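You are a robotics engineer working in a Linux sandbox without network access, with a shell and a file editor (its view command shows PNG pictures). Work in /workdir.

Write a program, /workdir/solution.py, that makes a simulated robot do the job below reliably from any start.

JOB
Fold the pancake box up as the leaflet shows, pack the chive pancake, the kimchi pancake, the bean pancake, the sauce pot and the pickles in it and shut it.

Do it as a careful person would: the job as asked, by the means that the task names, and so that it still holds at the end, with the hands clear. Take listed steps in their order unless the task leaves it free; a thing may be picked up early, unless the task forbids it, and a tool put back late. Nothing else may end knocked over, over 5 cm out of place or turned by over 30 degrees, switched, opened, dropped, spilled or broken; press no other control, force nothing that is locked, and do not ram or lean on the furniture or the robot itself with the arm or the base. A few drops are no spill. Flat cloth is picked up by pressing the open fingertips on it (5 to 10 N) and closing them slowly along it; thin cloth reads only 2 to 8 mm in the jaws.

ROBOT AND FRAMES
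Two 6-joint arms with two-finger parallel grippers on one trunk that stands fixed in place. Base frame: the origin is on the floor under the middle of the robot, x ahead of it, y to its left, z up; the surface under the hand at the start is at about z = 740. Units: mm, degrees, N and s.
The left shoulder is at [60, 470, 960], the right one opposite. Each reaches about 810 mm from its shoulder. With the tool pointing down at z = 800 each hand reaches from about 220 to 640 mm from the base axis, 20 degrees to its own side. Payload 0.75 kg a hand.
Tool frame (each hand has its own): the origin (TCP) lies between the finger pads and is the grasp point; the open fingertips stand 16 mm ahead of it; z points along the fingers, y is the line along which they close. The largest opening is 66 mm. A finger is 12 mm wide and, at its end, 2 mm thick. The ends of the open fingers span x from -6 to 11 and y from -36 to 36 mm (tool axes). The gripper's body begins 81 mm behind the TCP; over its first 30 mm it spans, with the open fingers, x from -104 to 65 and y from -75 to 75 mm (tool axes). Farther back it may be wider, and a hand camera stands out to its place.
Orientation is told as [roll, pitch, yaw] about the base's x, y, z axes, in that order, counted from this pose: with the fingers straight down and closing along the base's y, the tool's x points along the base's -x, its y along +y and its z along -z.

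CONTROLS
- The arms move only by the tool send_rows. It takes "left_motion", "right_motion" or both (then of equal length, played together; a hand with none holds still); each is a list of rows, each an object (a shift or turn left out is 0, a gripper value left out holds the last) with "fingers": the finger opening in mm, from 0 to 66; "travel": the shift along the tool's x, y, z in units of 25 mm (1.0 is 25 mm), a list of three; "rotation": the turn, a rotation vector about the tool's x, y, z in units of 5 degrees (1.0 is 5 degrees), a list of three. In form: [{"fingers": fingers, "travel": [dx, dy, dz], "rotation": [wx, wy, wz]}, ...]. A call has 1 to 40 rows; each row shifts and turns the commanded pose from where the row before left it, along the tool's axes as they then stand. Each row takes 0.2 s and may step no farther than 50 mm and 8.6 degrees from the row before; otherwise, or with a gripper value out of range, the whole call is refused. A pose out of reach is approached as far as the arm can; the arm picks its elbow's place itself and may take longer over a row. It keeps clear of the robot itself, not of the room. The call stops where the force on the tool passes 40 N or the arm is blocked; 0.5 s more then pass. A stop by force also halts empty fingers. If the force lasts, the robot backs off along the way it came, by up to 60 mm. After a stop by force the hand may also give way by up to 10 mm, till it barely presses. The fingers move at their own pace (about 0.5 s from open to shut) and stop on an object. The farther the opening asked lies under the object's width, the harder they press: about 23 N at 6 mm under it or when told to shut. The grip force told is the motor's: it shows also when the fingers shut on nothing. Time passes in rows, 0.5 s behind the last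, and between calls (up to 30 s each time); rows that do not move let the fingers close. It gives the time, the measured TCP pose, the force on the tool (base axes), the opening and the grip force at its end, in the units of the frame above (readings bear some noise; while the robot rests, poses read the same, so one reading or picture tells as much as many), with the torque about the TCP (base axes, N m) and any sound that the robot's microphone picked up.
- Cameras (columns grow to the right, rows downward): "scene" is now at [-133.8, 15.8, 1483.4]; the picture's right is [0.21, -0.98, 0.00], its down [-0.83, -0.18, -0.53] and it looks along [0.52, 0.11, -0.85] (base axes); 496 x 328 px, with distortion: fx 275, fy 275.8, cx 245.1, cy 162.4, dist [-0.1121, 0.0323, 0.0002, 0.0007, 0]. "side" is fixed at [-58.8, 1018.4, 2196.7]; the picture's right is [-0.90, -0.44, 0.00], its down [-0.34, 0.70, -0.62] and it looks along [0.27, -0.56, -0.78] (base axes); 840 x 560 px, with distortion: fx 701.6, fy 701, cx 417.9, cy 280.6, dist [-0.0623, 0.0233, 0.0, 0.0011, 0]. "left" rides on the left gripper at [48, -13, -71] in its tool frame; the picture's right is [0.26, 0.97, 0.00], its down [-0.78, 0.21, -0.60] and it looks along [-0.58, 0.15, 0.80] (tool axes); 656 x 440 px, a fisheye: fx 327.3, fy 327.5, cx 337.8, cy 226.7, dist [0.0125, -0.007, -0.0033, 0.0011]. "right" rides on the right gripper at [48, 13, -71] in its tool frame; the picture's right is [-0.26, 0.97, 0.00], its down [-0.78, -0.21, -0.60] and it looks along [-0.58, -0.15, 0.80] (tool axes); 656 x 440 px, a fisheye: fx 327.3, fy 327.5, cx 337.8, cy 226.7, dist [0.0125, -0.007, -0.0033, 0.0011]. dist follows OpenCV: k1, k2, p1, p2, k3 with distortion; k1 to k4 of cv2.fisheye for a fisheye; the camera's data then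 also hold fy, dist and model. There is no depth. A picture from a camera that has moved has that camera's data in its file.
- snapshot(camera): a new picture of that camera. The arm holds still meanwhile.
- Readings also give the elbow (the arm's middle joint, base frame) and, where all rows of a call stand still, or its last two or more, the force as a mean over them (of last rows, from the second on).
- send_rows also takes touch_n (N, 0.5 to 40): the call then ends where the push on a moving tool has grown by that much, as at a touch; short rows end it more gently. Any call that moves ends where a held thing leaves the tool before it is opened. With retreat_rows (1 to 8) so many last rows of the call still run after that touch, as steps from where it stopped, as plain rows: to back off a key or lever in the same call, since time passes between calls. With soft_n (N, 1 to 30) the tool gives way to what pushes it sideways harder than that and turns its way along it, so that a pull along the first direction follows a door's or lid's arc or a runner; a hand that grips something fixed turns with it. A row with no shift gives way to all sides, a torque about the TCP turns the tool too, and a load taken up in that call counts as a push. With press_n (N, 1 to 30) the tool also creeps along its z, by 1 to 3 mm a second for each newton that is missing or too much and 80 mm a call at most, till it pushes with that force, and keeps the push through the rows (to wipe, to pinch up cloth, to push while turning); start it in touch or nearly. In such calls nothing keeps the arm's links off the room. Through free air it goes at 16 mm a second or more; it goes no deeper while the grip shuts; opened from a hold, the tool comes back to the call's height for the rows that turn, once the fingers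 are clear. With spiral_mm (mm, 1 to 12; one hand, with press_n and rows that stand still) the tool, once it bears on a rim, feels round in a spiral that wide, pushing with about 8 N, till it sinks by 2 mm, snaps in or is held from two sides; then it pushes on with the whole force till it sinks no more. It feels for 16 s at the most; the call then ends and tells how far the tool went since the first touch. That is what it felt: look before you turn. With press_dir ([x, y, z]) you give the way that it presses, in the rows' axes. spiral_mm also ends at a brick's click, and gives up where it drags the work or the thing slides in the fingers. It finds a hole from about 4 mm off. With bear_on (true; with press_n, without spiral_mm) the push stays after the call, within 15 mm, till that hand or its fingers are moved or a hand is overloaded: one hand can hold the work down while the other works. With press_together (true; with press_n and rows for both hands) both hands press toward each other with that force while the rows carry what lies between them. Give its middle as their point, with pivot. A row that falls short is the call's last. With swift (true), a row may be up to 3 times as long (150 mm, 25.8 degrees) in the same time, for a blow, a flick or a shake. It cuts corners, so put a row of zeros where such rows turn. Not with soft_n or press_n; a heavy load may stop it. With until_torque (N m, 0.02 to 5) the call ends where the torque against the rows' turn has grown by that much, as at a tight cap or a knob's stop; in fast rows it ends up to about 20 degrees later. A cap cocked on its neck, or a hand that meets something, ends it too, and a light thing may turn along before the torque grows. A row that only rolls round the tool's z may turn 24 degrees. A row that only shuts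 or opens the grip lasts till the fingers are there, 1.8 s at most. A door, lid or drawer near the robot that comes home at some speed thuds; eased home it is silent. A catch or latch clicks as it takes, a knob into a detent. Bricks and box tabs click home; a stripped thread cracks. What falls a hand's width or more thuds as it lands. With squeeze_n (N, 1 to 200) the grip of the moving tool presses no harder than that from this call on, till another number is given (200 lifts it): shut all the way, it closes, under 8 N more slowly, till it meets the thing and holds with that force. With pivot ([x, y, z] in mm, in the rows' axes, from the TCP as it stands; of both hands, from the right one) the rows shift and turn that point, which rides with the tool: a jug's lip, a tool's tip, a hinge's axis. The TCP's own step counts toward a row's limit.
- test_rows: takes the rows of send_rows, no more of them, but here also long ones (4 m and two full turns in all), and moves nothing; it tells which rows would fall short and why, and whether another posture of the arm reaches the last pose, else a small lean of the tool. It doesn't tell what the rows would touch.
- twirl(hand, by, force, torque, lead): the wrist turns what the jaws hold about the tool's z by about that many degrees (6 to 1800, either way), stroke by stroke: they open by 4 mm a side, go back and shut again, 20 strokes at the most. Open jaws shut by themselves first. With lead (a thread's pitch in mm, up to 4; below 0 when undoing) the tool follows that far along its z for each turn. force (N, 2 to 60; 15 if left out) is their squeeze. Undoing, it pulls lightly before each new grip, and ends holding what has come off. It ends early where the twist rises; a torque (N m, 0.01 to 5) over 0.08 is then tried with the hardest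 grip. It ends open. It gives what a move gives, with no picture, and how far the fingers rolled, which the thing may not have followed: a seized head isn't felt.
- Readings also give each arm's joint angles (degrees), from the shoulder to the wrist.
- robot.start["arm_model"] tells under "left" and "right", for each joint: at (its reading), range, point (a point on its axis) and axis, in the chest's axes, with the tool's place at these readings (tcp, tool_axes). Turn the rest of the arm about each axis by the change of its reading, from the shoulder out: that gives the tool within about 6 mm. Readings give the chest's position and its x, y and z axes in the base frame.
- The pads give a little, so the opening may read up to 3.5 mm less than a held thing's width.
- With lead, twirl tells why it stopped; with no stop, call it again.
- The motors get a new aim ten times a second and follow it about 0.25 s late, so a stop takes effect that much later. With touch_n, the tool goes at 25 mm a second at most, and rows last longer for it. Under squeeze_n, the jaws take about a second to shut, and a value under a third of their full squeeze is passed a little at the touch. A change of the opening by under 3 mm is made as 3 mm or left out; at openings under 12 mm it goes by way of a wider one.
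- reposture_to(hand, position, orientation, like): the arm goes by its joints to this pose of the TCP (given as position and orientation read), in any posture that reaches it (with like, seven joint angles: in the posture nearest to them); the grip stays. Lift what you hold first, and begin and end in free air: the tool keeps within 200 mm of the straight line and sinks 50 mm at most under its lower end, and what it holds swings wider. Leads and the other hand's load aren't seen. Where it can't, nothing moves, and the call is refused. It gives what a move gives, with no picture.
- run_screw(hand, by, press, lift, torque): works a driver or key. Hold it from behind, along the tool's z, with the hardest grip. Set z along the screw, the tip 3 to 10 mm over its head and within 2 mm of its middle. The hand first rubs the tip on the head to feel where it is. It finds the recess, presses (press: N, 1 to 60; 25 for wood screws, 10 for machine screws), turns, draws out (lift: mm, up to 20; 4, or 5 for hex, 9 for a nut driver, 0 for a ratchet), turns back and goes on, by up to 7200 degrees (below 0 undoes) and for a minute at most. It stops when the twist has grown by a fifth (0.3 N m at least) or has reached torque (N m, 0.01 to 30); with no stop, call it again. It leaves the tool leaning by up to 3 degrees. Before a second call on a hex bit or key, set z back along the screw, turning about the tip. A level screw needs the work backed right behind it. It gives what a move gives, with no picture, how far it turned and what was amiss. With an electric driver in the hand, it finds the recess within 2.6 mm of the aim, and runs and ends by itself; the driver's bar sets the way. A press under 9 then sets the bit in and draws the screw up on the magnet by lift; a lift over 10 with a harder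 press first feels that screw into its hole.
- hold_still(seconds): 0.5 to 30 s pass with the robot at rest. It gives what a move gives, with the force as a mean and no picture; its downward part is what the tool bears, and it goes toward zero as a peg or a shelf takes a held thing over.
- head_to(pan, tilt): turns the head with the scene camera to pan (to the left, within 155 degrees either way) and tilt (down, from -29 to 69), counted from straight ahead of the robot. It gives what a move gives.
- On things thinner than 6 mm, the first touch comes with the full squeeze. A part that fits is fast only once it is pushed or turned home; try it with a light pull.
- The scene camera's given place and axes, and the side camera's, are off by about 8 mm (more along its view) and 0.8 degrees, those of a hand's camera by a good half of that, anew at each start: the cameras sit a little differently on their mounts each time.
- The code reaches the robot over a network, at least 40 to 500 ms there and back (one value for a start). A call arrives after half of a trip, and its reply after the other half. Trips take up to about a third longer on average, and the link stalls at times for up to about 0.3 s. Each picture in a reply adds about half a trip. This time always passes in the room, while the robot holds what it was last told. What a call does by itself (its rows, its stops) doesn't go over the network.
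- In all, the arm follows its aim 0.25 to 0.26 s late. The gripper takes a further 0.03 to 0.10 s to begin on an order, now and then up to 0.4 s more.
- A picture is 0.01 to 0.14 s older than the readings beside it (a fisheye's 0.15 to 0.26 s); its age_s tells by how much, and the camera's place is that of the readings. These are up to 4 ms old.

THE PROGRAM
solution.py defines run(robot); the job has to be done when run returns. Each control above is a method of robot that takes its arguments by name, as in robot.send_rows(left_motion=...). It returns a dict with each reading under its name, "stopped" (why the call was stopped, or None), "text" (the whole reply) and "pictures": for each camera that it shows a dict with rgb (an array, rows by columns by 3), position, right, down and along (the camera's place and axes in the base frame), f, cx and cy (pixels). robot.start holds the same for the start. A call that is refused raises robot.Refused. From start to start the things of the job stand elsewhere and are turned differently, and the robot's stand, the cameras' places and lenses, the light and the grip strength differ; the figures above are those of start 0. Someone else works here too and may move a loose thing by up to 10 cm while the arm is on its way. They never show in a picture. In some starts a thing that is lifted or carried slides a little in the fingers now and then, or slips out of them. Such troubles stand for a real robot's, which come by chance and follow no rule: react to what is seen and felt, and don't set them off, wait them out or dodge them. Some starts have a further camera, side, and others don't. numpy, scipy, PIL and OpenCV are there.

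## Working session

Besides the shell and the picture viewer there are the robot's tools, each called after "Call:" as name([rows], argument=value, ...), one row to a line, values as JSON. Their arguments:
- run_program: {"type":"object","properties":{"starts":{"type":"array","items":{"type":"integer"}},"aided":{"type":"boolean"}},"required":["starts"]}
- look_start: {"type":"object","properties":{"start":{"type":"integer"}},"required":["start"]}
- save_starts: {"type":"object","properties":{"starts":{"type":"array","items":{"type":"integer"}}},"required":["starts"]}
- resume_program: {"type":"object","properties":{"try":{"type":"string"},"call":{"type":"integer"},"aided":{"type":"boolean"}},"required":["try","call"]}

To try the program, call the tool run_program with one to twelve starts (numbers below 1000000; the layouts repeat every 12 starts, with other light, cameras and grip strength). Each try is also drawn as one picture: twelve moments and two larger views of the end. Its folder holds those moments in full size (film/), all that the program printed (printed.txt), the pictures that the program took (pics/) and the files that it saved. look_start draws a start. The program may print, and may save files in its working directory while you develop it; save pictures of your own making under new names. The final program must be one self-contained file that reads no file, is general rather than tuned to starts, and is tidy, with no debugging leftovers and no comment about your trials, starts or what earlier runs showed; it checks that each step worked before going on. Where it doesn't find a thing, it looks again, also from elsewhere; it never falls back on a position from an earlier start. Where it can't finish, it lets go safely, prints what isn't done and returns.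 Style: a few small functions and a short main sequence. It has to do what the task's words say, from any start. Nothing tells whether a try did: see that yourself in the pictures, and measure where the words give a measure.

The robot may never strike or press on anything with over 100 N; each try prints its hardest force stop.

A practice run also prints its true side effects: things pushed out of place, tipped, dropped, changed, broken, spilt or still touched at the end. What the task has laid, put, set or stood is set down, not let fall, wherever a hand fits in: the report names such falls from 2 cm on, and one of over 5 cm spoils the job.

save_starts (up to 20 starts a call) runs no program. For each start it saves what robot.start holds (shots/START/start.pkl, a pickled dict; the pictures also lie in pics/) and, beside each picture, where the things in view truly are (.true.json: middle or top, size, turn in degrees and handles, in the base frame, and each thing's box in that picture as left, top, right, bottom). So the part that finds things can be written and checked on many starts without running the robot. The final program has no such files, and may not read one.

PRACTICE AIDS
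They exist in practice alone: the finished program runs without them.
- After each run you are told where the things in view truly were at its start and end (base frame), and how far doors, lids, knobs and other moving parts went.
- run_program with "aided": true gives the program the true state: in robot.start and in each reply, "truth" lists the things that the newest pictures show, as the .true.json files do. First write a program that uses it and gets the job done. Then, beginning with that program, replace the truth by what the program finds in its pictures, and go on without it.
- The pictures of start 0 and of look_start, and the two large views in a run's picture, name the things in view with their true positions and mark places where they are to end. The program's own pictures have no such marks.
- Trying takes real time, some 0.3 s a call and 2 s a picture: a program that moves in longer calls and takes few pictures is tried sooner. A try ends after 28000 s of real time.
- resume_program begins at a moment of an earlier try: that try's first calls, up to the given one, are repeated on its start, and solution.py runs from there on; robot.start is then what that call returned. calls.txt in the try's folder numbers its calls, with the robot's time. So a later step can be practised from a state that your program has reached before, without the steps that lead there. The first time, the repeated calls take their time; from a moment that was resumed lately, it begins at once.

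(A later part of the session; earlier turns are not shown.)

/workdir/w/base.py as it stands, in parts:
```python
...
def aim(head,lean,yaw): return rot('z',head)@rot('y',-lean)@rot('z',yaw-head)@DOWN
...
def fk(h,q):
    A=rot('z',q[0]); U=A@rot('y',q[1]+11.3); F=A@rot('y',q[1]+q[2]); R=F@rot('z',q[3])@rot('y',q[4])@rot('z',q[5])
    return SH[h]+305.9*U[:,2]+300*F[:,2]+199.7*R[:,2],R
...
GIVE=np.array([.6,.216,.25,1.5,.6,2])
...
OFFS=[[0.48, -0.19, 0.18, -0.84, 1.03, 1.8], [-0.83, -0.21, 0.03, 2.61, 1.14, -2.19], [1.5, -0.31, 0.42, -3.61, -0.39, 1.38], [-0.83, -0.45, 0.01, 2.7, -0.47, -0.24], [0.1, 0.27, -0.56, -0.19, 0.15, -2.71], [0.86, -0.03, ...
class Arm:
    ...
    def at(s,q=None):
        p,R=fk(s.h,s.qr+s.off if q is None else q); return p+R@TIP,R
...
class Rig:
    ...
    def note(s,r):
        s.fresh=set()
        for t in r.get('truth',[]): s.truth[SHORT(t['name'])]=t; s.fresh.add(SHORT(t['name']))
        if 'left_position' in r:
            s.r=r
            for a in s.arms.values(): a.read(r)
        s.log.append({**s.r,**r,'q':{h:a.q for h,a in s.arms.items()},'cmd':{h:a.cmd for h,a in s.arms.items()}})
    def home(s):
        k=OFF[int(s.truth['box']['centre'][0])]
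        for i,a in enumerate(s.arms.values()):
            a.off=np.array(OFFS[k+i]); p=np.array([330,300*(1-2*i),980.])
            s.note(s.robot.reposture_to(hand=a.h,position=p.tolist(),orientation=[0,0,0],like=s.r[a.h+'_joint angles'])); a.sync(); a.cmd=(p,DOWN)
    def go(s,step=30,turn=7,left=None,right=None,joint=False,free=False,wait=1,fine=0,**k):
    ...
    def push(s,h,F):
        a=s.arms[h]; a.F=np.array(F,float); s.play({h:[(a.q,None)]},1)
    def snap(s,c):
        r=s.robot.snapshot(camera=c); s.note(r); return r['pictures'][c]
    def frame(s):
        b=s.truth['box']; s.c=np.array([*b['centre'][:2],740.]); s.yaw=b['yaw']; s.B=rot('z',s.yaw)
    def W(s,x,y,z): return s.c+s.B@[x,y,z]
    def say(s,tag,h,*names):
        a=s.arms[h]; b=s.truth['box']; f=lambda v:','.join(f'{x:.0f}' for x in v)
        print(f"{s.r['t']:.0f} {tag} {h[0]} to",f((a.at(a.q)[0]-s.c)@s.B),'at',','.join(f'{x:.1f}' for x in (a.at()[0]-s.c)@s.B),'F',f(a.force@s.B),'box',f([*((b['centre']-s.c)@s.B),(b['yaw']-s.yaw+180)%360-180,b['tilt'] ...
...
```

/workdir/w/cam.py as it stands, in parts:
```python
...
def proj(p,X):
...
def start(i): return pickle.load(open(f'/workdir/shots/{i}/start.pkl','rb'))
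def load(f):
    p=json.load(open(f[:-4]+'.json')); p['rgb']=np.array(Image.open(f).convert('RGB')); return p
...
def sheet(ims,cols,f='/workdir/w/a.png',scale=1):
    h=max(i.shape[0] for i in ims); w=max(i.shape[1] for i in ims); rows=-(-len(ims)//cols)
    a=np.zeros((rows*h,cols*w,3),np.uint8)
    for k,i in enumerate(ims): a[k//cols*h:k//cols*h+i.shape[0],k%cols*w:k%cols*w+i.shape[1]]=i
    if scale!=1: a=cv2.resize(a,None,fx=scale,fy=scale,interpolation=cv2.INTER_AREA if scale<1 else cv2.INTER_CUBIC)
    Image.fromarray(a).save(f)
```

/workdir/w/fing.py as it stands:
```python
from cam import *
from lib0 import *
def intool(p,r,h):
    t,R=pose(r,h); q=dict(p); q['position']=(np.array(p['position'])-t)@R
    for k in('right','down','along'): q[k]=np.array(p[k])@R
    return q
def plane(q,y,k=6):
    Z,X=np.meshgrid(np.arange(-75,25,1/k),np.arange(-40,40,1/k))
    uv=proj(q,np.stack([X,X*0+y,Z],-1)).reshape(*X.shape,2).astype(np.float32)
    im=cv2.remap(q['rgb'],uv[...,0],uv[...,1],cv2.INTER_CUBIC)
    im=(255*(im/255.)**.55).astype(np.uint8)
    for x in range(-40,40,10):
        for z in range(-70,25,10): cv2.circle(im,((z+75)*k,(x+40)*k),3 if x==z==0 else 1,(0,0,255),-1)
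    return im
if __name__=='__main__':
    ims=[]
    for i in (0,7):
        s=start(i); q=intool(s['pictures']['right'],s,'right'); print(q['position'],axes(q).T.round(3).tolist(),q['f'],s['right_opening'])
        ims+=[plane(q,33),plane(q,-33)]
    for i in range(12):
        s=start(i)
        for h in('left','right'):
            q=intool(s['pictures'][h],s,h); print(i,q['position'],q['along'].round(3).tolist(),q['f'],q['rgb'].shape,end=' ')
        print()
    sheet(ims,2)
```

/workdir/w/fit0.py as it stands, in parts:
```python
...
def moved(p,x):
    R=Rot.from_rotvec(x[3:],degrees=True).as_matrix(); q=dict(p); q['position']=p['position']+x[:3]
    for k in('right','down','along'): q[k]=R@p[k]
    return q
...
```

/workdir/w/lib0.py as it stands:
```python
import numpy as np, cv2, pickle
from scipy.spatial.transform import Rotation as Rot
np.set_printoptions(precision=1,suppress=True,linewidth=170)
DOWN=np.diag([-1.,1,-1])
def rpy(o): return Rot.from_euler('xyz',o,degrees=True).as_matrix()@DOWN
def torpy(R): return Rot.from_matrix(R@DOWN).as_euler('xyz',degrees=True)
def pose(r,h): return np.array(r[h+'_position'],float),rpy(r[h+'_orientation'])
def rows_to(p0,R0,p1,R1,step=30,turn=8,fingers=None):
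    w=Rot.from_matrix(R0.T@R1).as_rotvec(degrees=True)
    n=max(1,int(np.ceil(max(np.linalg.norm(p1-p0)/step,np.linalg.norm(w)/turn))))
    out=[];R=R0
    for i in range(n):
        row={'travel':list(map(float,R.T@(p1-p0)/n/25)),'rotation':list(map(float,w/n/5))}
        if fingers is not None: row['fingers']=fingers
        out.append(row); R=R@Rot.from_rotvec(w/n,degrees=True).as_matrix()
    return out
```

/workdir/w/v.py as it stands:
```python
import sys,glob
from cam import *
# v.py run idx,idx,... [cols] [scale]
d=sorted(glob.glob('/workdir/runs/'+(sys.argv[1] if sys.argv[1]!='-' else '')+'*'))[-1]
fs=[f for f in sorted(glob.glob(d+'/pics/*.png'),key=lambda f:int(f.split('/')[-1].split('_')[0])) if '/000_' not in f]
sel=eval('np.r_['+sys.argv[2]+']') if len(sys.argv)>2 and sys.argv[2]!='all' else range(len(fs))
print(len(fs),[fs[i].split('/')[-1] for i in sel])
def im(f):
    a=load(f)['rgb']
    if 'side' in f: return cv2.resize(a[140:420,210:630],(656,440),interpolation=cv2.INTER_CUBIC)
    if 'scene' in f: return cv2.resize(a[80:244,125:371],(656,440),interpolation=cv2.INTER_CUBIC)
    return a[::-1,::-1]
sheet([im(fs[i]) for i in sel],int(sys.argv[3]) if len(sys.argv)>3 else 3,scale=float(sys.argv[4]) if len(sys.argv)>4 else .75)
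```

Call:
run_program(starts=[6], aided=true)

```text
start 6: the program ran to its end; ended at 63 s after 32 calls; force stops 1, the hardest at 40 N; side effects: none; picture: runs/007_start6/film.png
truly, at the start (base frame, mm): pancake box middle [439.0, -37.0, 741.0], turned -179.0 degrees; chive pancake middle [373.0, 353.0, 748.0], turned 89.0 degrees; pancake box inside top [439.0, -39.0, 743.0], turned -179.0 degrees; kimchi pancake middle [587.0, 312.0, 748.0], turned -93.0 degrees; bean pancake middle [402.0, 227.0, 748.0], turned 66.0 degrees; sauce pot middle [362.0, -502.0, 752.0], turned -61.0 degrees; pickles middle [431.0, -602.0, 752.0], turned -143.0 degrees; pancake box back wall middle [440.0, -158.0, 741.0], turned to -0.0 degrees (shut 90.0, open 0.0); pancake box right front ear middle [311.0, 83.0, 741.0], turned to -0.0 degrees (shut 90.0, open 0.0); pancake box lid middle [442.0, -273.0, 741.0], turned to 0.0 degrees (shut 90.0, open 0.0); pancake box right back ear middle [315.0, -159.0, 741.0], turned to 0.0 degrees (shut 90.0, open 0.0); pancake box right lid wing middle [326.0, -278.0, 741.0], turned to 0.0 degrees (shut 90.0, open 0.0); pancake box wall top middle [437.0, 111.0, 741.0], turned to -0.0 degrees (shut 90.0, open 0.0); pancake box front wall middle [437.0, 84.0, 741.0], turned to -0.0 degrees (shut 90.0, open 0.0); pancake box inner wall middle [436.0, 138.0, 741.0], turned to 0.0 degrees (shut 90.0, open 0.0); pancake box right side middle [313.0, -39.0, 741.0], turned to 0.0 degrees (shut 90.0, open 0.0)
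truly, at the end (base frame, mm): pancake box middle [438.0, -34.0, 742.0], turned -179.0 degrees; chive pancake middle [373.0, 353.0, 748.0], turned 89.0 degrees; pancake box inside top [438.0, -36.0, 743.0], turned -179.0 degrees; kimchi pancake middle [587.0, 312.0, 748.0], turned -93.0 degrees; bean pancake middle [402.0, 227.0, 748.0], turned 66.0 degrees; sauce pot middle [362.0, -502.0, 752.0], turned -61.0 degrees; pickles middle [431.0, -602.0, 752.0], turned -143.0 degrees; pancake box back wall middle [440.0, -155.0, 742.0], turned to -0.0 degrees (shut 90.0, open 0.0); pancake box left back ear middle [565.0, -153.0, 742.0], turned to 0.0 degrees (shut 90.0, open 0.0); pancake box lid middle [441.0, -270.0, 742.0], turned to 0.0 degrees (shut 90.0, open 0.0); pancake box inner wall middle [436.0, 141.0, 742.0], turned to -0.0 degrees (shut 90.0, open 0.0); pancake box right front ear middle [311.0, 87.0, 742.0], turned to 0.0 degrees (shut 90.0, open 0.0); pancake box left lid wing middle [557.0, -272.0, 741.0], turned to 0.0 degrees (shut 90.0, open 0.0); pancake box right back ear middle [314.0, -156.0, 742.0], turned to 0.0 degrees (shut 90.0, open 0.0); pancake box wall top middle [437.0, 114.0, 742.0], turned to -0.0 degrees (shut 90.0, open 0.0); pancake box left side middle [564.0, -33.0, 742.0], turned to -0.0 degrees (shut 90.0, open 0.0)
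truly, parts that move: pancake box back wall turns from 90 (shut) to 0 (open) degrees: -0 at the start, -0 to -0 on the way, -0 at the end; pancake box right front ear turns from 90 (shut) to 0 (open) degrees: -0 at the start, -0 to -0 on the way, 0 at the end; pancake box lid turns from 90 (shut) to 0 (open) degrees: 0 at the start, 0 to 0 on the way, 0 at the end; pancake box right back ear turns from 90 (shut) to 0 (open) degrees: 0 at the start, 0 to 0 on the way, 0 at the end; pancake box right lid wing turns from 90 (shut) to 0 (open) degrees: 0 at the start, 0 to 0 on the way, 0 at the end; pancake box wall top turns from 90 (shut) to 0 (open) degrees: -0 at the start, -0 to -0 on the way, -0 at the end; pancake box front wall turns from 90 (shut) to 0 (open) degrees: -0 at the start, -0 to -0 on the way, 0 at the end; pancake box inner wall turns from 90 (shut) to 0 (open) degrees: 0 at the start, 0 to 0 on the way, -0 at the end
 759.5] 611 [-50.5  78.8  15.5 -27.7 106.9  35.3]
  REACH left [326.5   0.4 760.5] 617 [-49.9  79.2  15.5 -29.7 108.5  35.4]
30 50 0.7 l to 118,-49,21 at 128.0,-28.3,25.9 F 11,-11,3 box -2,-1,2,0,0 Rside=-0 Rfrontear=0 Rbackear=0
  REACH left [322.5   6.4 761.6] 616 [-49.2  79.7  15.5 -31.8 110.   35.5]
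  REACH left [326.2   3.4 762.2] 626 [-48.5  80.3  15.5 -33.9 111.6  35.5]
  REACH left [329.9   0.4 762.9] 636 [-47.9  80.8  15.5 -36.  113.1  35.5]
31 60 0.7 l to 127,-63,25 at 129.5,-48.8,25.6 F 7,-7,1 box -2,-1,2,0,0 Rside=-0 Rfrontear=0 Rbackear=0
  REACH left [309.5  23.1 765.1] 606 [-47.9  80.8  15.5 -36.  113.1  35.5]
33 open l to 127,-63,25 at 129.3,-50.4,26.9 F 13,-14,0 box -2,-1,2,0,0 Rside=-0 Rfrontear=0 Rbackear=0
  REACH left [323.8  23.3 789. ] 614 [-46.9  78.5  15.5 -36.2 115.5  34.9]
  REACH left [338.2  23.6 813. ] 623 [-45.9  76.3  15.5 -36.4 117.9  34.3]
  STOP t: 34.6
left_position: [313.1, 25.2, 775.5]
left_orientation: [-37.3, 5.5, -90.8]
left_force: [-4.1, 5.9, 1.7]
35 away l to 129,-68,29 at 129.1,-67.6,29.1 F 4,-6,2 box -2,-3,2,0,0 Rside=0 Rfrontear=0 Rbackear=0
46 wait l to 129,-68,29 at 129.7,-67.4,28.9 F 4,-6,1 box -2,-3,2,0,0 Rside=0 Rfrontear=0 Rbackear=0
(0, 0, -8) [0.8 0.6 3.3] [-0.02, 0.06, 0.05] [328.8 228.8 740.1] T [ 0.   2.9  1.4  0.  -0.   0. ] e [0.19, 0.89, -0.07, 0.73, 0.83, -0.59]
(0, 0, -20) [-0.1  0.2 17.1] [-0.05, 0.12, 0.04] [329.2 229.3 740.4] T [ 0.   7.2  3.4  0.  -0.1  0. ] e [0.09, 1.83, 0.55, 0.76, 0.61, -0.59]
(10, 0, -20) [-11.2   2.3  20.1] [-0.02, 0.38, 0.12] [329.2 229.3 739.8] T [ 2.4  5.6 -0.   0.9 -1.7  0. ] e [1.63, 1.37, -0.32, 1.7, -0.27, -0.29]
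(-10, 0, -20) [ 9.5 -1.3 19.4] [-0.14, -0.12, -0.1] [328.7 229.2 740.4] T [-2.4  8.9  6.9 -0.8  1.6 -0. ] e [-1.35, 2.19, 1.41, -0.29, 1.48, -0.59]
(0, 10, -20) [ 1.2 -9.9 18.4] [-0.2, 0.26, 0.28] [328.7 229.8 739.8] T [2.7 8.7 6.5 1.  1.4 0. ] e [1.92, 2.04, 1.3, 1.63, 1.36, 0.2]
(0, -10, -20) [-1.9 10.7 22.3] [0.33, 0.23, -0.18] [329.  228.9 740.1] T [-2.7  5.8  0.4 -0.9 -1.5 -0. ] e [-1.53, 1.42, -0.11, -0.51, -0.34, -0.77]
(7, 7, -20) [-6.5 -5.9 19. ] [-0.08, 0.39, 0.23] [329.4 229.4 740.1] T [ 3.6  7.1  3.1  1.3 -0.2  0. ] e [2.34, 1.7, 0.57, 2.26, 0.42, -0.03]
(-7, -7, -20) [ 5.5  6.8 18.4] [-0.02, -0.13, -0.15] [329.  228.9 740.1] T [-3.6  7.4  3.7 -1.2  0.1 -0. ] e [-2.25, 1.76, 0.72, -0.34, 0.59, -1.34]
(0, 0, -20) [ 1.1 -0.7 20.4] [0.09, 0.36, 0.07] [329.1 229.  740.1] T [ 0.   7.2  3.4  0.  -0.1  0. ] e [-0.01, 1.73, 0.65, 1.16, 0.51, -0.59]
```

```bash
cd /workdir/w; grep -v REACH ../runs/007_start6/printed.txt | head -12; grep -m2 REACH ../runs/007_start6/printed.txt; python3 v.py - all 4 .6; python3 -c "
import pickle
for r in pickle.load(open('../runs/007_start6/log.pkl','rb')):
    if r['stopped']: print(r['stopped'], '|', r['text'][-300:])"
```

```text
  STOP t: 10.2
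left_position: [355.0, 34.7, 800.7]
left_orientation: [5.0, 4.5, -80.6]
left_force: [0.5, 0.6, 0.6]
le
  STOP t: 13.0
left_position: [353.6, 27.7, 767.1]
left_orientation: [5.2, 3.1, -81.2]
left_force: [-3.5, 4.9, 0.5]
l
13 hold r to -23,130,31 at -23.2,129.9,30.7 F 2,1,0 box -2,-1,1,0,0
13 up l to 81,-73,10 at 80.7,-73.4,10.4 F 3,-5,0 box -2,-1,1,0,0
  REACH left [323.5   0.3 757.5] 599 [-52.   71.4  28.8 -23.   97.7  37.5]
  REACH left [324.5   0.3 758.5] 605 [-51.3  77.4  17.4 -25.5 104.5  35.5]
4 ['010_right.png', '016_right.png', '021_right.png', '025_right.png']
stopped in row 32 (right hand): the arm was blocked (hand on the other arm); the commanded pose is now the measured one | bout the tool's z of: [250.0, -100.0]
chest position: [0.0, -0.1, 959.8]
chest axes: [[1.0, 0.0, 0.0], [0.0, 1.0, 0.0], [0.0, 0.0, 1.0]]
head pan, tilt: [2.0, 44.2]
stops so far: 1
stopped in row 32 (right hand): the arm was blocked (hand on the other arm); the commanded pose is now the measured one
stopped in row 10 (right hand): the arm was blocked (hand on the other arm); the commanded pose is now the measured one | about the tool's z of: [250.0, -90.0]
chest position: [0.0, -0.1, 959.8]
chest axes: [[1.0, 0.0, 0.0], [0.0, 1.0, 0.0], [0.0, 0.0, 1.0]]
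head pan, tilt: [2.0, 44.2]
stops so far: 2
stopped in row 10 (right hand): the arm was blocked (hand on the other arm); the commanded pose is now the measured one
stopped in row 17 (right hand): the arm was blocked (hand on the other arm); the commanded pose is now the measured one | about the tool's z of: [250.0, -90.0]
chest position: [0.0, -0.1, 959.8]
chest axes: [[1.0, 0.0, 0.0], [0.0, 1.0, 0.0], [0.0, 0.0, 1.0]]
head pan, tilt: [2.0, 44.2]
stops so far: 3
stopped in row 17 (right hand): the arm was blocked (hand on the other arm); the commanded pose is now the measured one
stopped in row 4 (left hand): the force on the tool passed its limit at 40 N (the readings are from after the stop); the commanded pose is now the measured one | 0.1, 959.8]
chest axes: [[1.0, 0.0, 0.0], [0.0, 1.0, 0.0], [0.0, 0.0, 1.0]]
head pan, tilt: [2.0, 44.2]
stops so far: 4, the hardest at 40 N
stopped in row 4 (left hand): the force on the tool passed its limit at 40 N (the readings are from after the stop); the commanded pose is now the measured one
```

View /workdir/w/a.png

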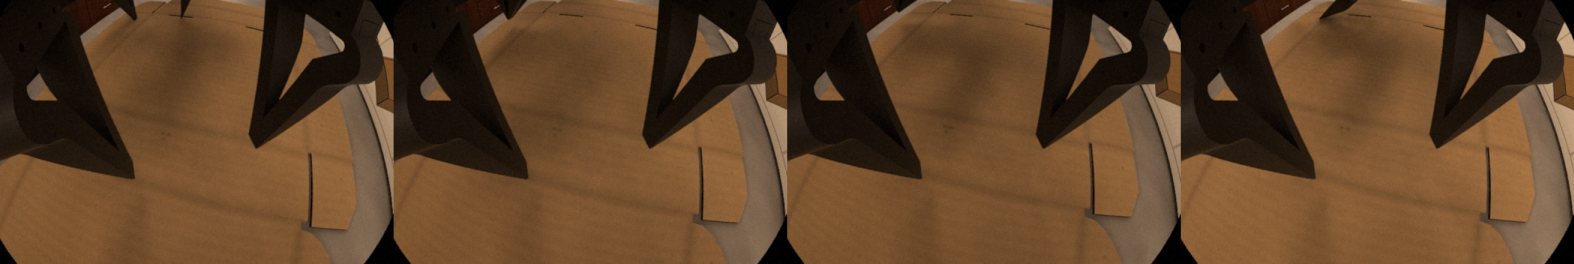

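```bash
cd /workdir/w; cat > e5.py <<'E'
def main(g):
    g.frame(); g.home(); W=g.W; Y=g.yaw; g.c+=[3.3,-.6,0]
    g.go(left=[([420,110,905],aim(-80,72,-80),66)],right=[([400,-80,830],aim(0,0,0),66)],joint=True,free=True)
    for yaw,f in((0,66),(90,66),(90,0),(180,0),(-90,0)):
        g.go(right=[([400,-80,830],aim(0,0,45),f),([400,-80,830],aim(0,0,yaw),f)],free=True); g.snap('left')
    RR=aim(45,10,45); N=('Rside','Rfrontear','Rbackear')
    def hand(L,o,x=88,z=3.5):
        R=aim(Y+180,L,Y-270); return (W(x,-40,z)-R[:,1]*o/2*np.sign(R[:,1]@g.B@[-1,0,0]),R)
    g.go(left=[(*hand(2.6,66,z=60),66)],joint=True,free=True); g.go(right=[(W(0,190,60),RR,66)],joint=True,free=True)
    g.go(right=[(W(0,190,15),RR)],left=[hand(2.6,66,z=15)],step=10,free=True,fine=1); g.say('hold','right'); g.say('up','left')
    g.go(right=[(W(0,190,3),RR)],left=[hand(2.6,66)],step=5); g.say('hold','right'); g.say('down','left')
    g.push('right',[0,0,-10]); g.say('hold','right'); g.push('left',[0,0,-4]); g.say('press','left')
    g.snap('left')
    g.go(left=[(*hand(2.6,62),0)],squeeze_n=8,wait=5); g.say(f'sq {g.L.opening}','left',*N)
    for th in (10,20,30,40,50):
        e=np.array([101.5-88+48.2*np.cos(np.radians(th)),-3+48.2*np.sin(np.radians(th))])
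        g.go(left=[hand(-np.degrees(np.arctan2(e[1],e[0])),np.linalg.norm(e))],turn=3); g.say(f'{th} {g.L.opening}','left',*N)
        if th in(20,50): g.snap('left')
    t,R=g.L.at(g.L.q)
    g.L.F[:]=0; g.go(left=[(t,R,66)],wait=3); g.say('open','left',*N)
    g.go(left=[hand(0,66,z=70)],wait=3); g.say('away','left',*N); g.snap('left')
    g.note(g.robot.hold_still(seconds=10)); g.say('wait','left',*N)
E
sed -i "s/if s.r\['stopped'\] or not s.r\['text'\].startswith('t:'): print('  STOP',s.r\['text'\].split('\\\\nt:')\[0\]\[:110\])/if s.r['stopped']: print('  STOP',s.r['stopped'][:100])/" base.py; cat base.py e5.py > ../solution.py
```

```text
(no output)
```

Call:
run_program(starts=[0], aided=true)

```text
start 0: the program ran to its end; ended at 96 s after 35 calls; force stops 0; side effects: jeon box lid is still touched; picture: runs/008_start0/film.png
truly, at the start (base frame, mm): pancake box middle [394.0, 90.0, 741.0], turned 166.0 degrees; chive pancake middle [299.0, 345.0, 748.0], turned -34.0 degrees; pancake box inside top [394.0, 88.0, 743.0], turned 166.0 degrees; kimchi pancake middle [505.0, 437.0, 748.0], turned 110.0 degrees; bean pancake middle [571.0, 309.0, 748.0], turned 143.0 degrees; sauce pot middle [379.0, -353.0, 752.0], turned -25.0 degrees; pickles middle [524.0, -291.0, 752.0], turned -49.0 degrees; pancake box lid middle [337.0, -140.0, 741.0], turned to 0.0 degrees (shut 90.0, open 0.0); pancake box back wall middle [365.0, -28.0, 741.0], turned to -0.0 degrees (shut 90.0, open 0.0); pancake box right lid wing middle [224.0, -115.0, 741.0], turned to 0.0 degrees (shut 90.0, open 0.0); pancake box right back ear middle [243.0, 3.0, 741.0], turned to 0.0 degrees (shut 90.0, open 0.0); pancake box left lid wing middle [448.0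, -171.0, 741.0], turned to 0.0 degrees (shut 90.0, open 0.0); pancake box left back ear middle [487.0, -58.0, 741.0], turned to 0.0 degrees (shut 90.0, open 0.0); pancake box inner wall middle [437.0, 259.0, 741.0], turned to 0.0 degrees (shut 90.0, open 0.0); pancake box lid flap middle [310.0, -247.0, 741.0], turned to 0.0 degrees (shut 90.0, open 0.0); pancake box wall top middle [430.0, 233.0, 741.0], turned to -0.0 degrees (shut 90.0, open 0.0)
truly, at the end (base frame, mm): pancake box middle [395.0, 89.0, 742.0], turned 166.0 degrees; chive pancake middle [299.0, 345.0, 748.0], turned -34.0 degrees; pancake box inside top [394.0, 88.0, 743.0], turned 166.0 degrees; kimchi pancake middle [505.0, 437.0, 748.0], turned 110.0 degrees; bean pancake middle [571.0, 309.0, 748.0], turned 143.0 degrees; sauce pot middle [379.0, -353.0, 752.0], turned -25.0 degrees; pickles middle [524.0, -291.0, 752.0], turned -49.0 degrees; pancake box lid middle [337.0, -140.0, 741.0], turned to 0.0 degrees (shut 90.0, open 0.0); pancake box back wall middle [365.0, -28.0, 741.0], turned to -0.0 degrees (shut 90.0, open 0.0); pancake box right side middle [273.0, 120.0, 742.0], turned to 0.1 degrees (shut 90.0, open 0.0); pancake box right front ear middle [303.0, 239.0, 742.0], turned to 0.6 degrees (shut 90.0, open 0.0); pancake box left lid wing middle [448.0, -171.0, 742.0], turned to 0.1 degrees (shut 90.0, open 0.0); pancake box right lid wing middle [224.0, -115.0, 742.0], turned to 0.1 degrees (shut 90.0, open 0.0); pancake box left back ear middle [487.0, -58.0, 742.0], turned to 0.0 degrees (shut 90.0, open 0.0); pancake box right back ear middle [244.0, 4.0, 742.0], turned to 0.0 degrees (shut 90.0, open 0.0); pancake box lid flap middle [310.0, -247.0, 741.0], turned to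 0.0 degrees (shut 90.0, open 0.0)
truly, parts that move: pancake box lid turns from 90 (shut) to 0 (open) degrees: 0 at the start, 0 to 0.1 on the way, 0 at the end; pancake box back wall turns from 90 (shut) to 0 (open) degrees: -0 at the start, -0.1 to -0 on the way, -0 at the end; pancake box right lid wing turns from 90 (shut) to 0 (open) degrees: 0 at the start, 0 to 0.1 on the way, 0.1 at the end; pancake box right back ear turns from 90 (shut) to 0 (open) degrees: 0 at the start, 0 to 0 on the way, 0 at the end; pancake box left lid wing turns from 90 (shut) to 0 (open) degrees: 0 at the start, 0 to 0.1 on the way, 0.1 at the end; pancake box left back ear turns from 90 (shut) to 0 (open) degrees: 0 at the start, 0 to 0 on the way, 0 at the end; pancake box inner wall turns from 90 (shut) to 0 (open) degrees: 0 at the start, 0 to 0 on the way, 0 at the end; pancake box lid flap turns from 90 (shut) to 0 (open) degrees: 0 at the start, 0 to 0 on the way, 0 at the end
63 hold r to 0,190,15 at 1.7,190.5,13.4 F -1,-3,-5 box 3,0,1,0,0
63 up l to 121,-40,14 at 121.3,-40.7,13.4 F -1,1,2 box 3,0,1,0,0
65 hold r to 0,190,3 at 1.3,189.7,4.3 F 1,2,8 box 3,0,2,0,0
65 down l to 121,-40,2 at 121.0,-40.8,4.7 F 2,-2,12 box 3,0,2,0,0
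66 hold r to 0,190,3 at 1.3,189.7,4.0 F -0,0,22 box 3,0,2,0,0
67 press l to 121,-40,2 at 121.0,-40.8,4.7 F 2,-2,17 box 3,0,2,0,0
70 sq 56.2 l to 119,-40,2 at 125.7,-40.3,3.6 F 13,-8,22 box 3,0,2,0,0 Rside=-0 Rfrontear=0 Rbackear=0
72 10 54.5 l to 118,-40,6 at 126.3,-41.1,6.0 F 15,-9,14 box 3,1,1,0,0 Rside=7 Rfrontear=1 Rbackear=0
74 20 43.7 l to 117,-40,10 at 119.2,-40.6,9.3 F 3,-3,3 box 3,1,2,0,0 Rside=0 Rfrontear=1 Rbackear=0
76 30 5.4 l to 116,-40,14 at 116.4,-41.4,11.9 F 6,-3,3 box 3,1,2,0,0 Rside=0 Rfrontear=1 Rbackear=0
78 40 0.0 l to 113,-40,17 at 113.3,-41.5,15.8 F 5,-3,3 box 3,1,2,0,0 Rside=0 Rfrontear=1 Rbackear=0
79 50 0.0 l to 110,-40,20 at 109.9,-41.1,18.4 F 7,-4,2 box 3,1,2,0,0 Rside=0 Rfrontear=1
82 open l to 110,-40,20 at 113.3,-38.5,24.3 F 3,-1,8 box 2,1,1,0,0 Rside=0 Rfrontear=1 Rbackear=0
84 away l to 121,-40,70 at 121.0,-40.4,69.3 F -6,5,-2 box 2,1,2,0,0 Rside=0 Rfrontear=1 Rbackear=0
96 wait l to 121,-40,70 at 121.0,-40.4,69.3 F -5,5,-3 box 2,1,2,0,0 Rside=0 Rfrontear=1 Rbackear=0
```

```bash
cd /workdir/w; cat > prof.py <<'E'
from fit0 import *
from fing import intool
import base as b
L=pickle.load(open('../runs/008_start0/log.pkl','rb')); HE=np.load('he.npy'); s=start(0)
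ct=moved(intool(s['pictures']['left'],s,'left'),HE[0,:6]); ims=[]
for n,r in enumerate([r for r in L[1:] if r['pictures']][:5]):
    T={}
    for i,h in enumerate(('left','right')):
        a=b.Arm(h,r); T[h]=b.fk(h,a.qr+b.OFFS[i])
    q=dict(r['pictures']['left']); (pl,Rl),(pr,Rr)=T.values()
    q['position']=(pl+Rl@ct['position']-pr)@Rr
    for k in('right','down','along'): q[k]=(Rl@ct[k])@Rr
    k=3; U,Z=np.meshgrid(np.arange(-125,100,1/k),np.arange(-250,30,1/k))
    uv=proj(q,np.stack([U,0*U,Z] if n in(0,3) else [0*U,U,Z],-1)).reshape(*U.shape,2).astype(np.float32)
    im=cv2.remap(q['rgb'],uv[...,0],uv[...,1],cv2.INTER_CUBIC); im=(255*(im/255.)**.55).astype(np.uint8)
    for u in range(-120,100,20):
        for z in range(-240,30,20): cv2.circle(im,((u+125)*k,(z+250)*k),3 if u%100==z%100==0 else 1,(0,255,0),-1)
    ims.append(im); print(q['position'])
sheet([ims[0],ims[2]],2)
E
python3 prof.py; cp a.png b.png; python3 v.py - 5:9 4 .55
```

```text
[ -67.7  428.1 -102.4]
[ 12.8 286.2 -45.8]
[-281.5   11.   -40.8]
[-281.6   12.1  -43.8]
[  -4.1 -285.2  -45.4]
9 ['030_left.png', '035_left.png', '040_left.png', '044_left.png']
```

View /workdir/w/b.png

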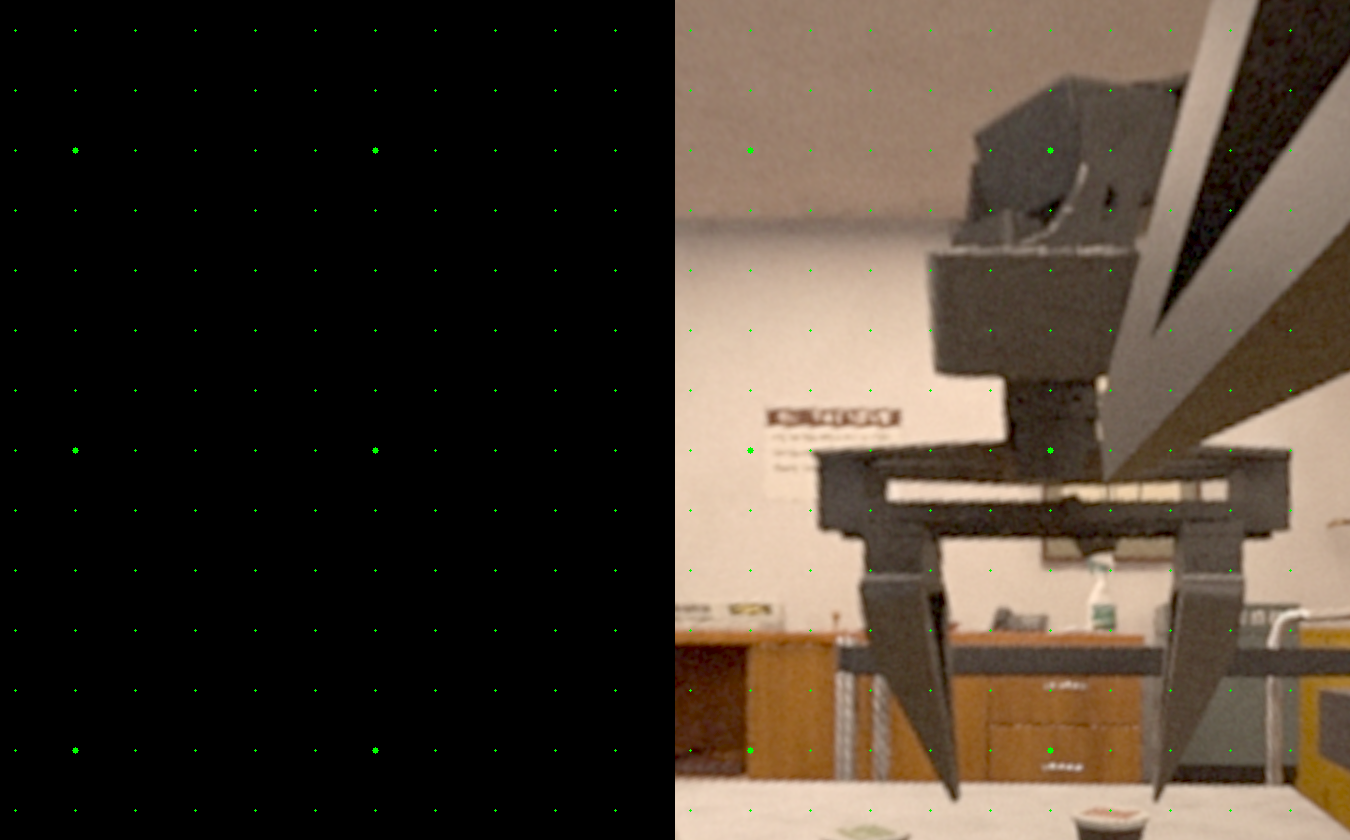

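View /workdir/w/a.png

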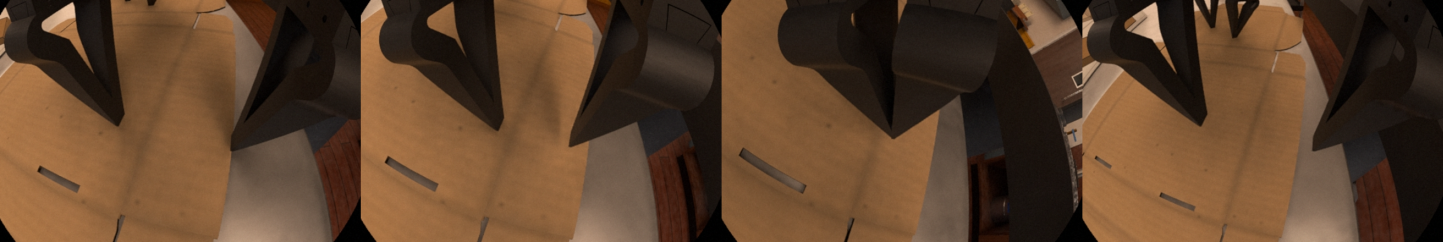

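```bash
cd /workdir/w; sed -i 's/for r in L\[1:\] if/for r in L[2:] if/; s/sheet(\[ims\[0\],ims\[2\]\],2)/sheet([ims[0][100:],ims[2][100:]],2,scale=.85)/' prof.py; python3 prof.py
```

```text
[ 12.8 286.2 -45.8]
[-281.5   11.   -40.8]
[-281.6   12.1  -43.8]
[  -4.1 -285.2  -45.4]
[290.1 -13.2 -37.4]
```

View /workdir/w/a.png

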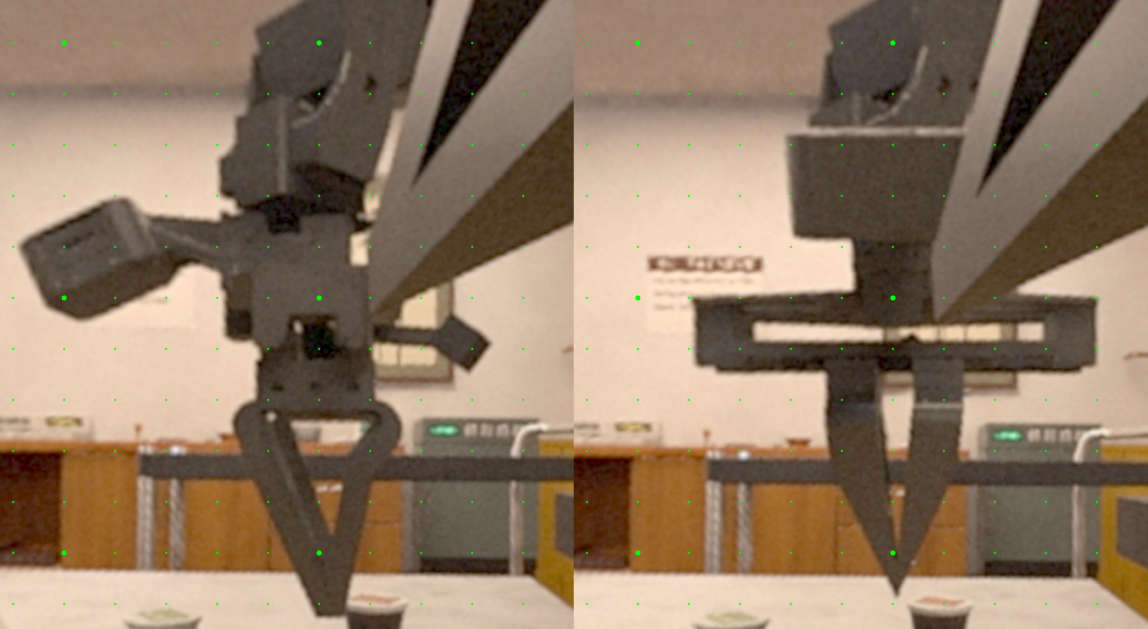

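```bash
cd /workdir/w
cat > e6.py <<'E'
def main(g):
    g.frame(); g.home(); W=g.W; Y=g.yaw; g.c+=[3.3,-.6,0]; B=g.B
    RL=aim(-60,28,-60); N=('lidflap','lid')
    def fing(y,z,L,o=66):
        R=aim(Y-90,L,Y-180); return (W(0,y,z)+R[:,1]*o/2*np.sign(R[:,1]@B@[0,-1,0]),R,o)
    g.go(left=[(W(0,190,60),RL,66)],right=[fing(380,60,10)],joint=True,free=True)
    g.go(left=[(W(0,190,15),RL)],step=10,free=True); g.go(left=[(W(0,190,5),RL)],step=5); g.push('left',[0,0,-15]); g.say('hold','left')
    for L,top in ((10,15),(25,15),(40,15),(55,15),(40,30),(40,45)):
        g.go(right=[fing(377,30,L),fing(377,8,L)],step=10,free=True)
        g.go(right=[fing(377,0,L)],step=2); g.say(f'L{L} down','right')
        g.go(right=[fing(368,0,L)],step=2); g.say('slid','right',*N)
        g.push('right',B@[0,-7,0]); g.say('push','right',*N)
        for th in sorted({5,15,top}):
            c,s=np.cos(np.radians(th)),np.sin(np.radians(th)); g.R.F=B@[0,-7*c,-7*s]
            g.go(right=[fing(328+40*c+1.5*s,1.5+40*s-1.5*c,L)],step=2); g.say(f' th{th}','right',*N)
        g.snap('right'); g.R.F[:]=0
        g.go(right=[fing(385,20,L)],step=5,wait=3); g.say('  rel','right',*N)
    for th in (60,90,120,150,175):
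        g.go(right=[fing(385,60,20,0),fing(385,5,40,0)],step=15)
        arc=[fing(328+r*np.cos(np.radians(a))+2*np.sin(np.radians(a)),1.5+r*np.sin(np.radians(a))-2*np.cos(np.radians(a)),40,0) for a in np.linspace(10,th,12) for r in [30]]
        g.go(right=arc,step=6); g.say(f' th{th}','right',*N)
        g.go(right=[fing(385,50,40,0)],step=8,wait=3); g.say('  rel','right',*N)
    g.snap('right')
    g.note(g.robot.hold_still(seconds=20)); g.say('wait','right',*N)
E
cat base.py e6.py > ../solution.py
```

```text
(no output)
```

Call:
run_program(starts=[0], aided=true)

```text
start 0: the program ran to its end; ended at 184 s after 73 calls; force stops 1, the hardest at 40 N; side effects: none; picture: runs/009_start0/film.png
truly, at the start (base frame, mm): pancake box middle [394.0, 90.0, 741.0], turned 166.0 degrees; chive pancake middle [299.0, 345.0, 748.0], turned -34.0 degrees; pancake box inside top [394.0, 88.0, 743.0], turned 166.0 degrees; kimchi pancake middle [505.0, 437.0, 748.0], turned 110.0 degrees; bean pancake middle [571.0, 309.0, 748.0], turned 143.0 degrees; sauce pot middle [379.0, -353.0, 752.0], turned -25.0 degrees; pickles middle [524.0, -291.0, 752.0], turned -49.0 degrees; pancake box lid middle [337.0, -140.0, 741.0], turned to 0.0 degrees (shut 90.0, open 0.0); pancake box back wall middle [365.0, -28.0, 741.0], turned to -0.0 degrees (shut 90.0, open 0.0); pancake box right lid wing middle [224.0, -115.0, 741.0], turned to 0.0 degrees (shut 90.0, open 0.0); pancake box right back ear middle [243.0, 3.0, 741.0], turned to 0.0 degrees (shut 90.0, open 0.0); pancake box left lid wing middle [448.0, -171.0, 741.0], turned to 0.0 degrees (shut 90.0, open 0.0); pancake box left back ear middle [487.0, -58.0, 741.0], turned to 0.0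 degrees (shut 90.0, open 0.0); pancake box inner wall middle [437.0, 259.0, 741.0], turned to 0.0 degrees (shut 90.0, open 0.0); pancake box lid flap middle [310.0, -247.0, 741.0], turned to 0.0 degrees (shut 90.0, open 0.0); pancake box wall top middle [430.0, 233.0, 741.0], turned to -0.0 degrees (shut 90.0, open 0.0)
truly, at the end (base frame, mm): pancake box middle [395.0, 96.0, 742.0], turned 167.0 degrees; chive pancake middle [299.0, 345.0, 748.0], turned -34.0 degrees; pancake box inside top [394.0, 94.0, 743.0], turned 167.0 degrees; kimchi pancake middle [505.0, 437.0, 748.0], turned 110.0 degrees; bean pancake middle [571.0, 309.0, 748.0], turned 143.0 degrees; sauce pot middle [379.0, -353.0, 752.0], turned -25.0 degrees; pickles middle [524.0, -291.0, 752.0], turned -49.0 degrees; pancake box lid middle [343.0, -135.0, 741.0], turned to 0.0 degrees (shut 90.0, open 0.0); pancake box back wall middle [368.0, -22.0, 741.0], turned to -0.0 degrees (shut 90.0, open 0.0); pancake box lid flap middle [319.0, -243.0, 741.0], turned to 0.0 degrees (shut 90.0, open 0.0); pancake box right lid wing middle [229.0, -112.0, 742.0], turned to 0.0 degrees (shut 90.0, open 0.0); pancake box left lid wing middle [455.0, -163.0, 742.0], turned to 0.0 degrees (shut 90.0, open 0.0); pancake box right back ear middle [246.0, 6.0, 741.0], turned to -0.0 degrees (shut 90.0, open 0.0); pancake box left back ear middle [491.0, -49.0, 741.0], turned to -0.0 degrees (shut 90.0, open 0.0); pancake box right side middle [272.0, 123.0, 741.0], turned to -0.0 degrees (shut 90.0, open 0.0); pancake box left side middle [517.0, 69.0, 741.0], turned to -0.0 degrees (shut 90.0, open 0.0)
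truly, parts that move: pancake box lid turns from 90 (shut) to 0 (open) degrees: 0 at the start, 0 to 0 on the way, 0 at the end; pancake box back wall turns from 90 (shut) to 0 (open) degrees: -0 at the start, -0 to -0 on the way, -0 at the end; pancake box right lid wing turns from 90 (shut) to 0 (open) degrees: 0 at the start, 0 to 0 on the way, 0 at the end; pancake box right back ear turns from 90 (shut) to 0 (open) degrees: 0 at the start, 0 to 0 on the way, -0 at the end; pancake box left lid wing turns from 90 (shut) to 0 (open) degrees: 0 at the start, 0 to 0 on the way, 0 at the end; pancake box left back ear turns from 90 (shut) to 0 (open) degrees: 0 at the start, 0 to 0 on the way, -0 at the end; pancake box inner wall turns from 90 (shut) to 0 (open) degrees: 0 at the start, 0 to 0 on the way, 0 at the end; pancake box lid flap turns from 90 (shut) to 0 (open) degrees: 0 at the start, 0 to 6 on the way, 0 at the end
,4 box 3,-3,2,1,0
65 slid r to 0,349,27 at -4.9,350.5,29.1 F 2,8,11 box 3,-3,1,1,0 lidflap=0 lid=-0
66 push r to 0,349,27 at -0.7,344.3,29.5 F 2,4,2 box 3,-4,2,1,0 lidflap=0 lid=0
68  th5 r to -0,349,31 at -0.4,342.1,33.4 F -2,-1,-7 box 4,-4,2,1,0 lidflap=0 lid=0
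70  th15 r to 0,348,37 at 1.1,342.0,40.3 F -2,-0,-7 box 4,-4,2,1,0 lidflap=0 lid=0
73   rel r to -0,366,47 at -0.6,363.9,49.0 F -2,-1,-7 box 4,-4,2,1,0 lidflap=0 lid=0
77 L40 down r to -0,352,21 at -0.3,350.0,22.8 F 4,5,8 box 4,-4,2,1,0
79 slid r to 0,343,21 at -2.1,349.1,22.9 F 8,18,23 box 4,-4,2,1,0 lidflap=0 lid=0
81 push r to 0,343,21 at -0.2,336.3,25.2 F 3,3,4 box 4,-5,1,1,0 lidflap=-0 lid=0
82  th5 r to 0,343,25 at 0.0,334.8,28.9 F -2,1,-4 box 4,-6,2,1,0 lidflap=-0 lid=0
84  th15 r to 0,342,32 at -0.4,333.3,35.5 F -2,-2,-5 box 4,-6,2,1,0 lidflap=-0 lid=0
87  th30 r to 0,338,41 at 1.3,333.3,42.8 F 1,1,-5 box 4,-6,2,1,0 lidflap=-0 lid=0
90   rel r to 0,360,41 at -0.8,357.2,43.2 F -4,-3,-6 box 4,-6,2,1,0 lidflap=-0 lid=0
94 L40 down r to -0,352,21 at -0.4,350.4,23.0 F 2,4,7 box 4,-6,2,1,0
96 slid r to 0,343,21 at -2.1,350.4,22.4 F 11,21,24 box 4,-6,2,1,0 lidflap=-0 lid=0
97 push r to 0,343,21 at -0.2,335.8,25.1 F 2,3,3 box 4,-6,2,1,0 lidflap=-0 lid=0
99  th5 r to -0,343,25 at -0.2,334.7,29.2 F -1,-0,-6 box 4,-6,2,1,0 lidflap=-0 lid=0
101  th15 r to 0,342,32 at -0.5,333.5,36.2 F -2,-2,-6 box 4,-6,2,1,0 lidflap=-0 lid=0
104  th45 r to -0,332,50 at 2.0,329.5,51.0 F 1,1,-5 box 4,-6,2,1,0 lidflap=-0 lid=0
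107   rel r to 0,360,41 at -0.5,357.2,43.4 F -1,-0,2 box 4,-6,2,1,0 lidflap=-0 lid=0
114  th60 r to 0,345,26 at -0.8,343.9,28.5 F -0,1,-5 box 4,-6,2,1,0 lidflap=-0 lid=0
117   rel r to -0,385,50 at -0.8,381.8,52.9 F -3,-2,-5 box 4,-6,2,1,0 lidflap=-0 lid=0
124  th90 r to 0,330,32 at -0.1,329.4,33.5 F 0,2,-2 box 4,-6,2,1,0 lidflap=0 lid=0
126   rel r to 0,385,50 at -1.1,383.1,52.4 F -4,-2,-6 box 4,-6,2,1,0 lidflap=0 lid=0
133  th120 r to -0,315,28 at -0.9,314.8,30.7 F 3,3,3 box 4,-6,2,1,0 lidflap=0 lid=0
137   rel r to 0,385,50 at -2.3,382.6,52.6 F -3,-2,-4 box 4,-6,2,1,0 lidflap=0 lid=0
146  th150 r to 0,303,18 at -1.8,302.7,19.9 F 3,3,3 box 4,-6,2,1,0 lidflap=0 lid=0
150   rel r to -0,385,50 at -1.6,382.7,53.0 F -4,-2,-5 box 4,-6,2,1,0 lidflap=0 lid=0
159  th175 r to 0,298,6 at -1.1,297.7,7.5 F 3,2,5 box 4,-6,2,1,0 lidflap=0 lid=0
163   rel r to 0,385,50 at -2.5,382.6,52.6 F -4,-2,-5 box 4,-6,2,1,0 lidflap=0 lid=0
184 wait r to 0,385,50 at -2.5,382.6,52.6 F -4,-2,-4 box 4,-6,2,1,0 lidflap=0 lid=0
```

```bash
cd /workdir/w; head -24 ../runs/009_start0/printed.txt
```

```text
15 hold l to 0,190,5 at 0.6,190.9,6.6 F 3,-4,20 box 2,2,2,0,0
20 L10 down r to 0,345,6 at 2.3,345.8,6.6 F 2,3,10 box 2,2,2,0,0
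22 slid r to 0,336,6 at 0.9,345.5,5.5 F 9,18,20 box 2,2,2,0,0 lidflap=0 lid=0
23 push r to 0,336,6 at -0.9,336.0,6.4 F 4,13,8 box 2,2,2,0,0 lidflap=-0 lid=0
24  th5 r to -0,335,9 at -1.5,335.3,6.7 F 1,9,-1 box 2,2,2,0,0 lidflap=-0 lid=0
26  th15 r to -0,335,16 at -1.6,335.1,11.3 F -1,5,-8 box 2,2,2,0,0 lidflap=6 lid=0
30   rel r to 0,353,26 at 2.9,354.8,21.9 F -3,-4,-6 box 2,2,2,0,0 lidflap=1 lid=0
34 L25 down r to 0,347,14 at 0.2,349.2,15.0 F 6,10,18 box 2,2,2,0,0
  STOP stopped in row 6 (right hand): the force on the tool passed its limit at 40 N (the readings are from
36 slid r to -1,349,15 at -1.4,348.7,15.3 F 1,2,7 box 2,2,2,0,0 lidflap=1 lid=0
37 push r to -1,349,15 at 0.3,342.8,16.9 F 1,0,-4 box 2,2,1,0,0 lidflap=1 lid=0
40  th5 r to 0,338,17 at -0.4,329.8,20.9 F 1,1,-0 box 2,2,2,0,0 lidflap=0 lid=0
41  th15 r to -0,337,24 at 0.4,329.3,27.7 F -1,-1,-5 box 2,2,2,0,0 lidflap=0 lid=0
44   rel r to 0,355,34 at 0.9,354.5,34.0 F -3,-4,-5 box 2,2,2,0,0 lidflap=0 lid=0
49 L40 down r to -0,352,21 at -2.0,348.7,24.4 F 2,1,3 box 2,2,2,0,0
51 slid r to 0,343,21 at -5.3,343.2,23.2 F 3,6,8 box 2,2,2,0,0 lidflap=0 lid=0
52 push r to 0,343,21 at -4.8,339.9,23.7 F 1,6,1 box 3,-1,2,1,0 lidflap=0 lid=0
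54  th5 r to 0,343,25 at -1.2,334.6,29.2 F -1,-2,-6 box 3,-3,2,1,0 lidflap=0 lid=0
55  th15 r to 0,342,32 at -0.7,333.1,36.2 F -2,-2,-6 box 3,-3,2,1,0 lidflap=0 lid=0
58   rel r to 0,360,41 at 0.8,358.5,42.7 F -4,-3,-5 box 3,-3,2,1,0 lidflap=0 lid=0
63 L55 down r to 0,358,27 at -2.5,356.5,29.6 F 2,1,4 box 3,-3,2,1,0
65 slid r to 0,349,27 at -4.9,350.5,29.1 F 2,8,11 box 3,-3,1,1,0 lidflap=0 lid=-0
66 push r to 0,349,27 at -0.7,344.3,29.5 F 2,4,2 box 3,-4,2,1,0 lidflap=0 lid=0
68  th5 r to -0,349,31 at -0.4,342.1,33.4 F -2,-1,-7 box 4,-4,2,1,0 lidflap=0 lid=0
```

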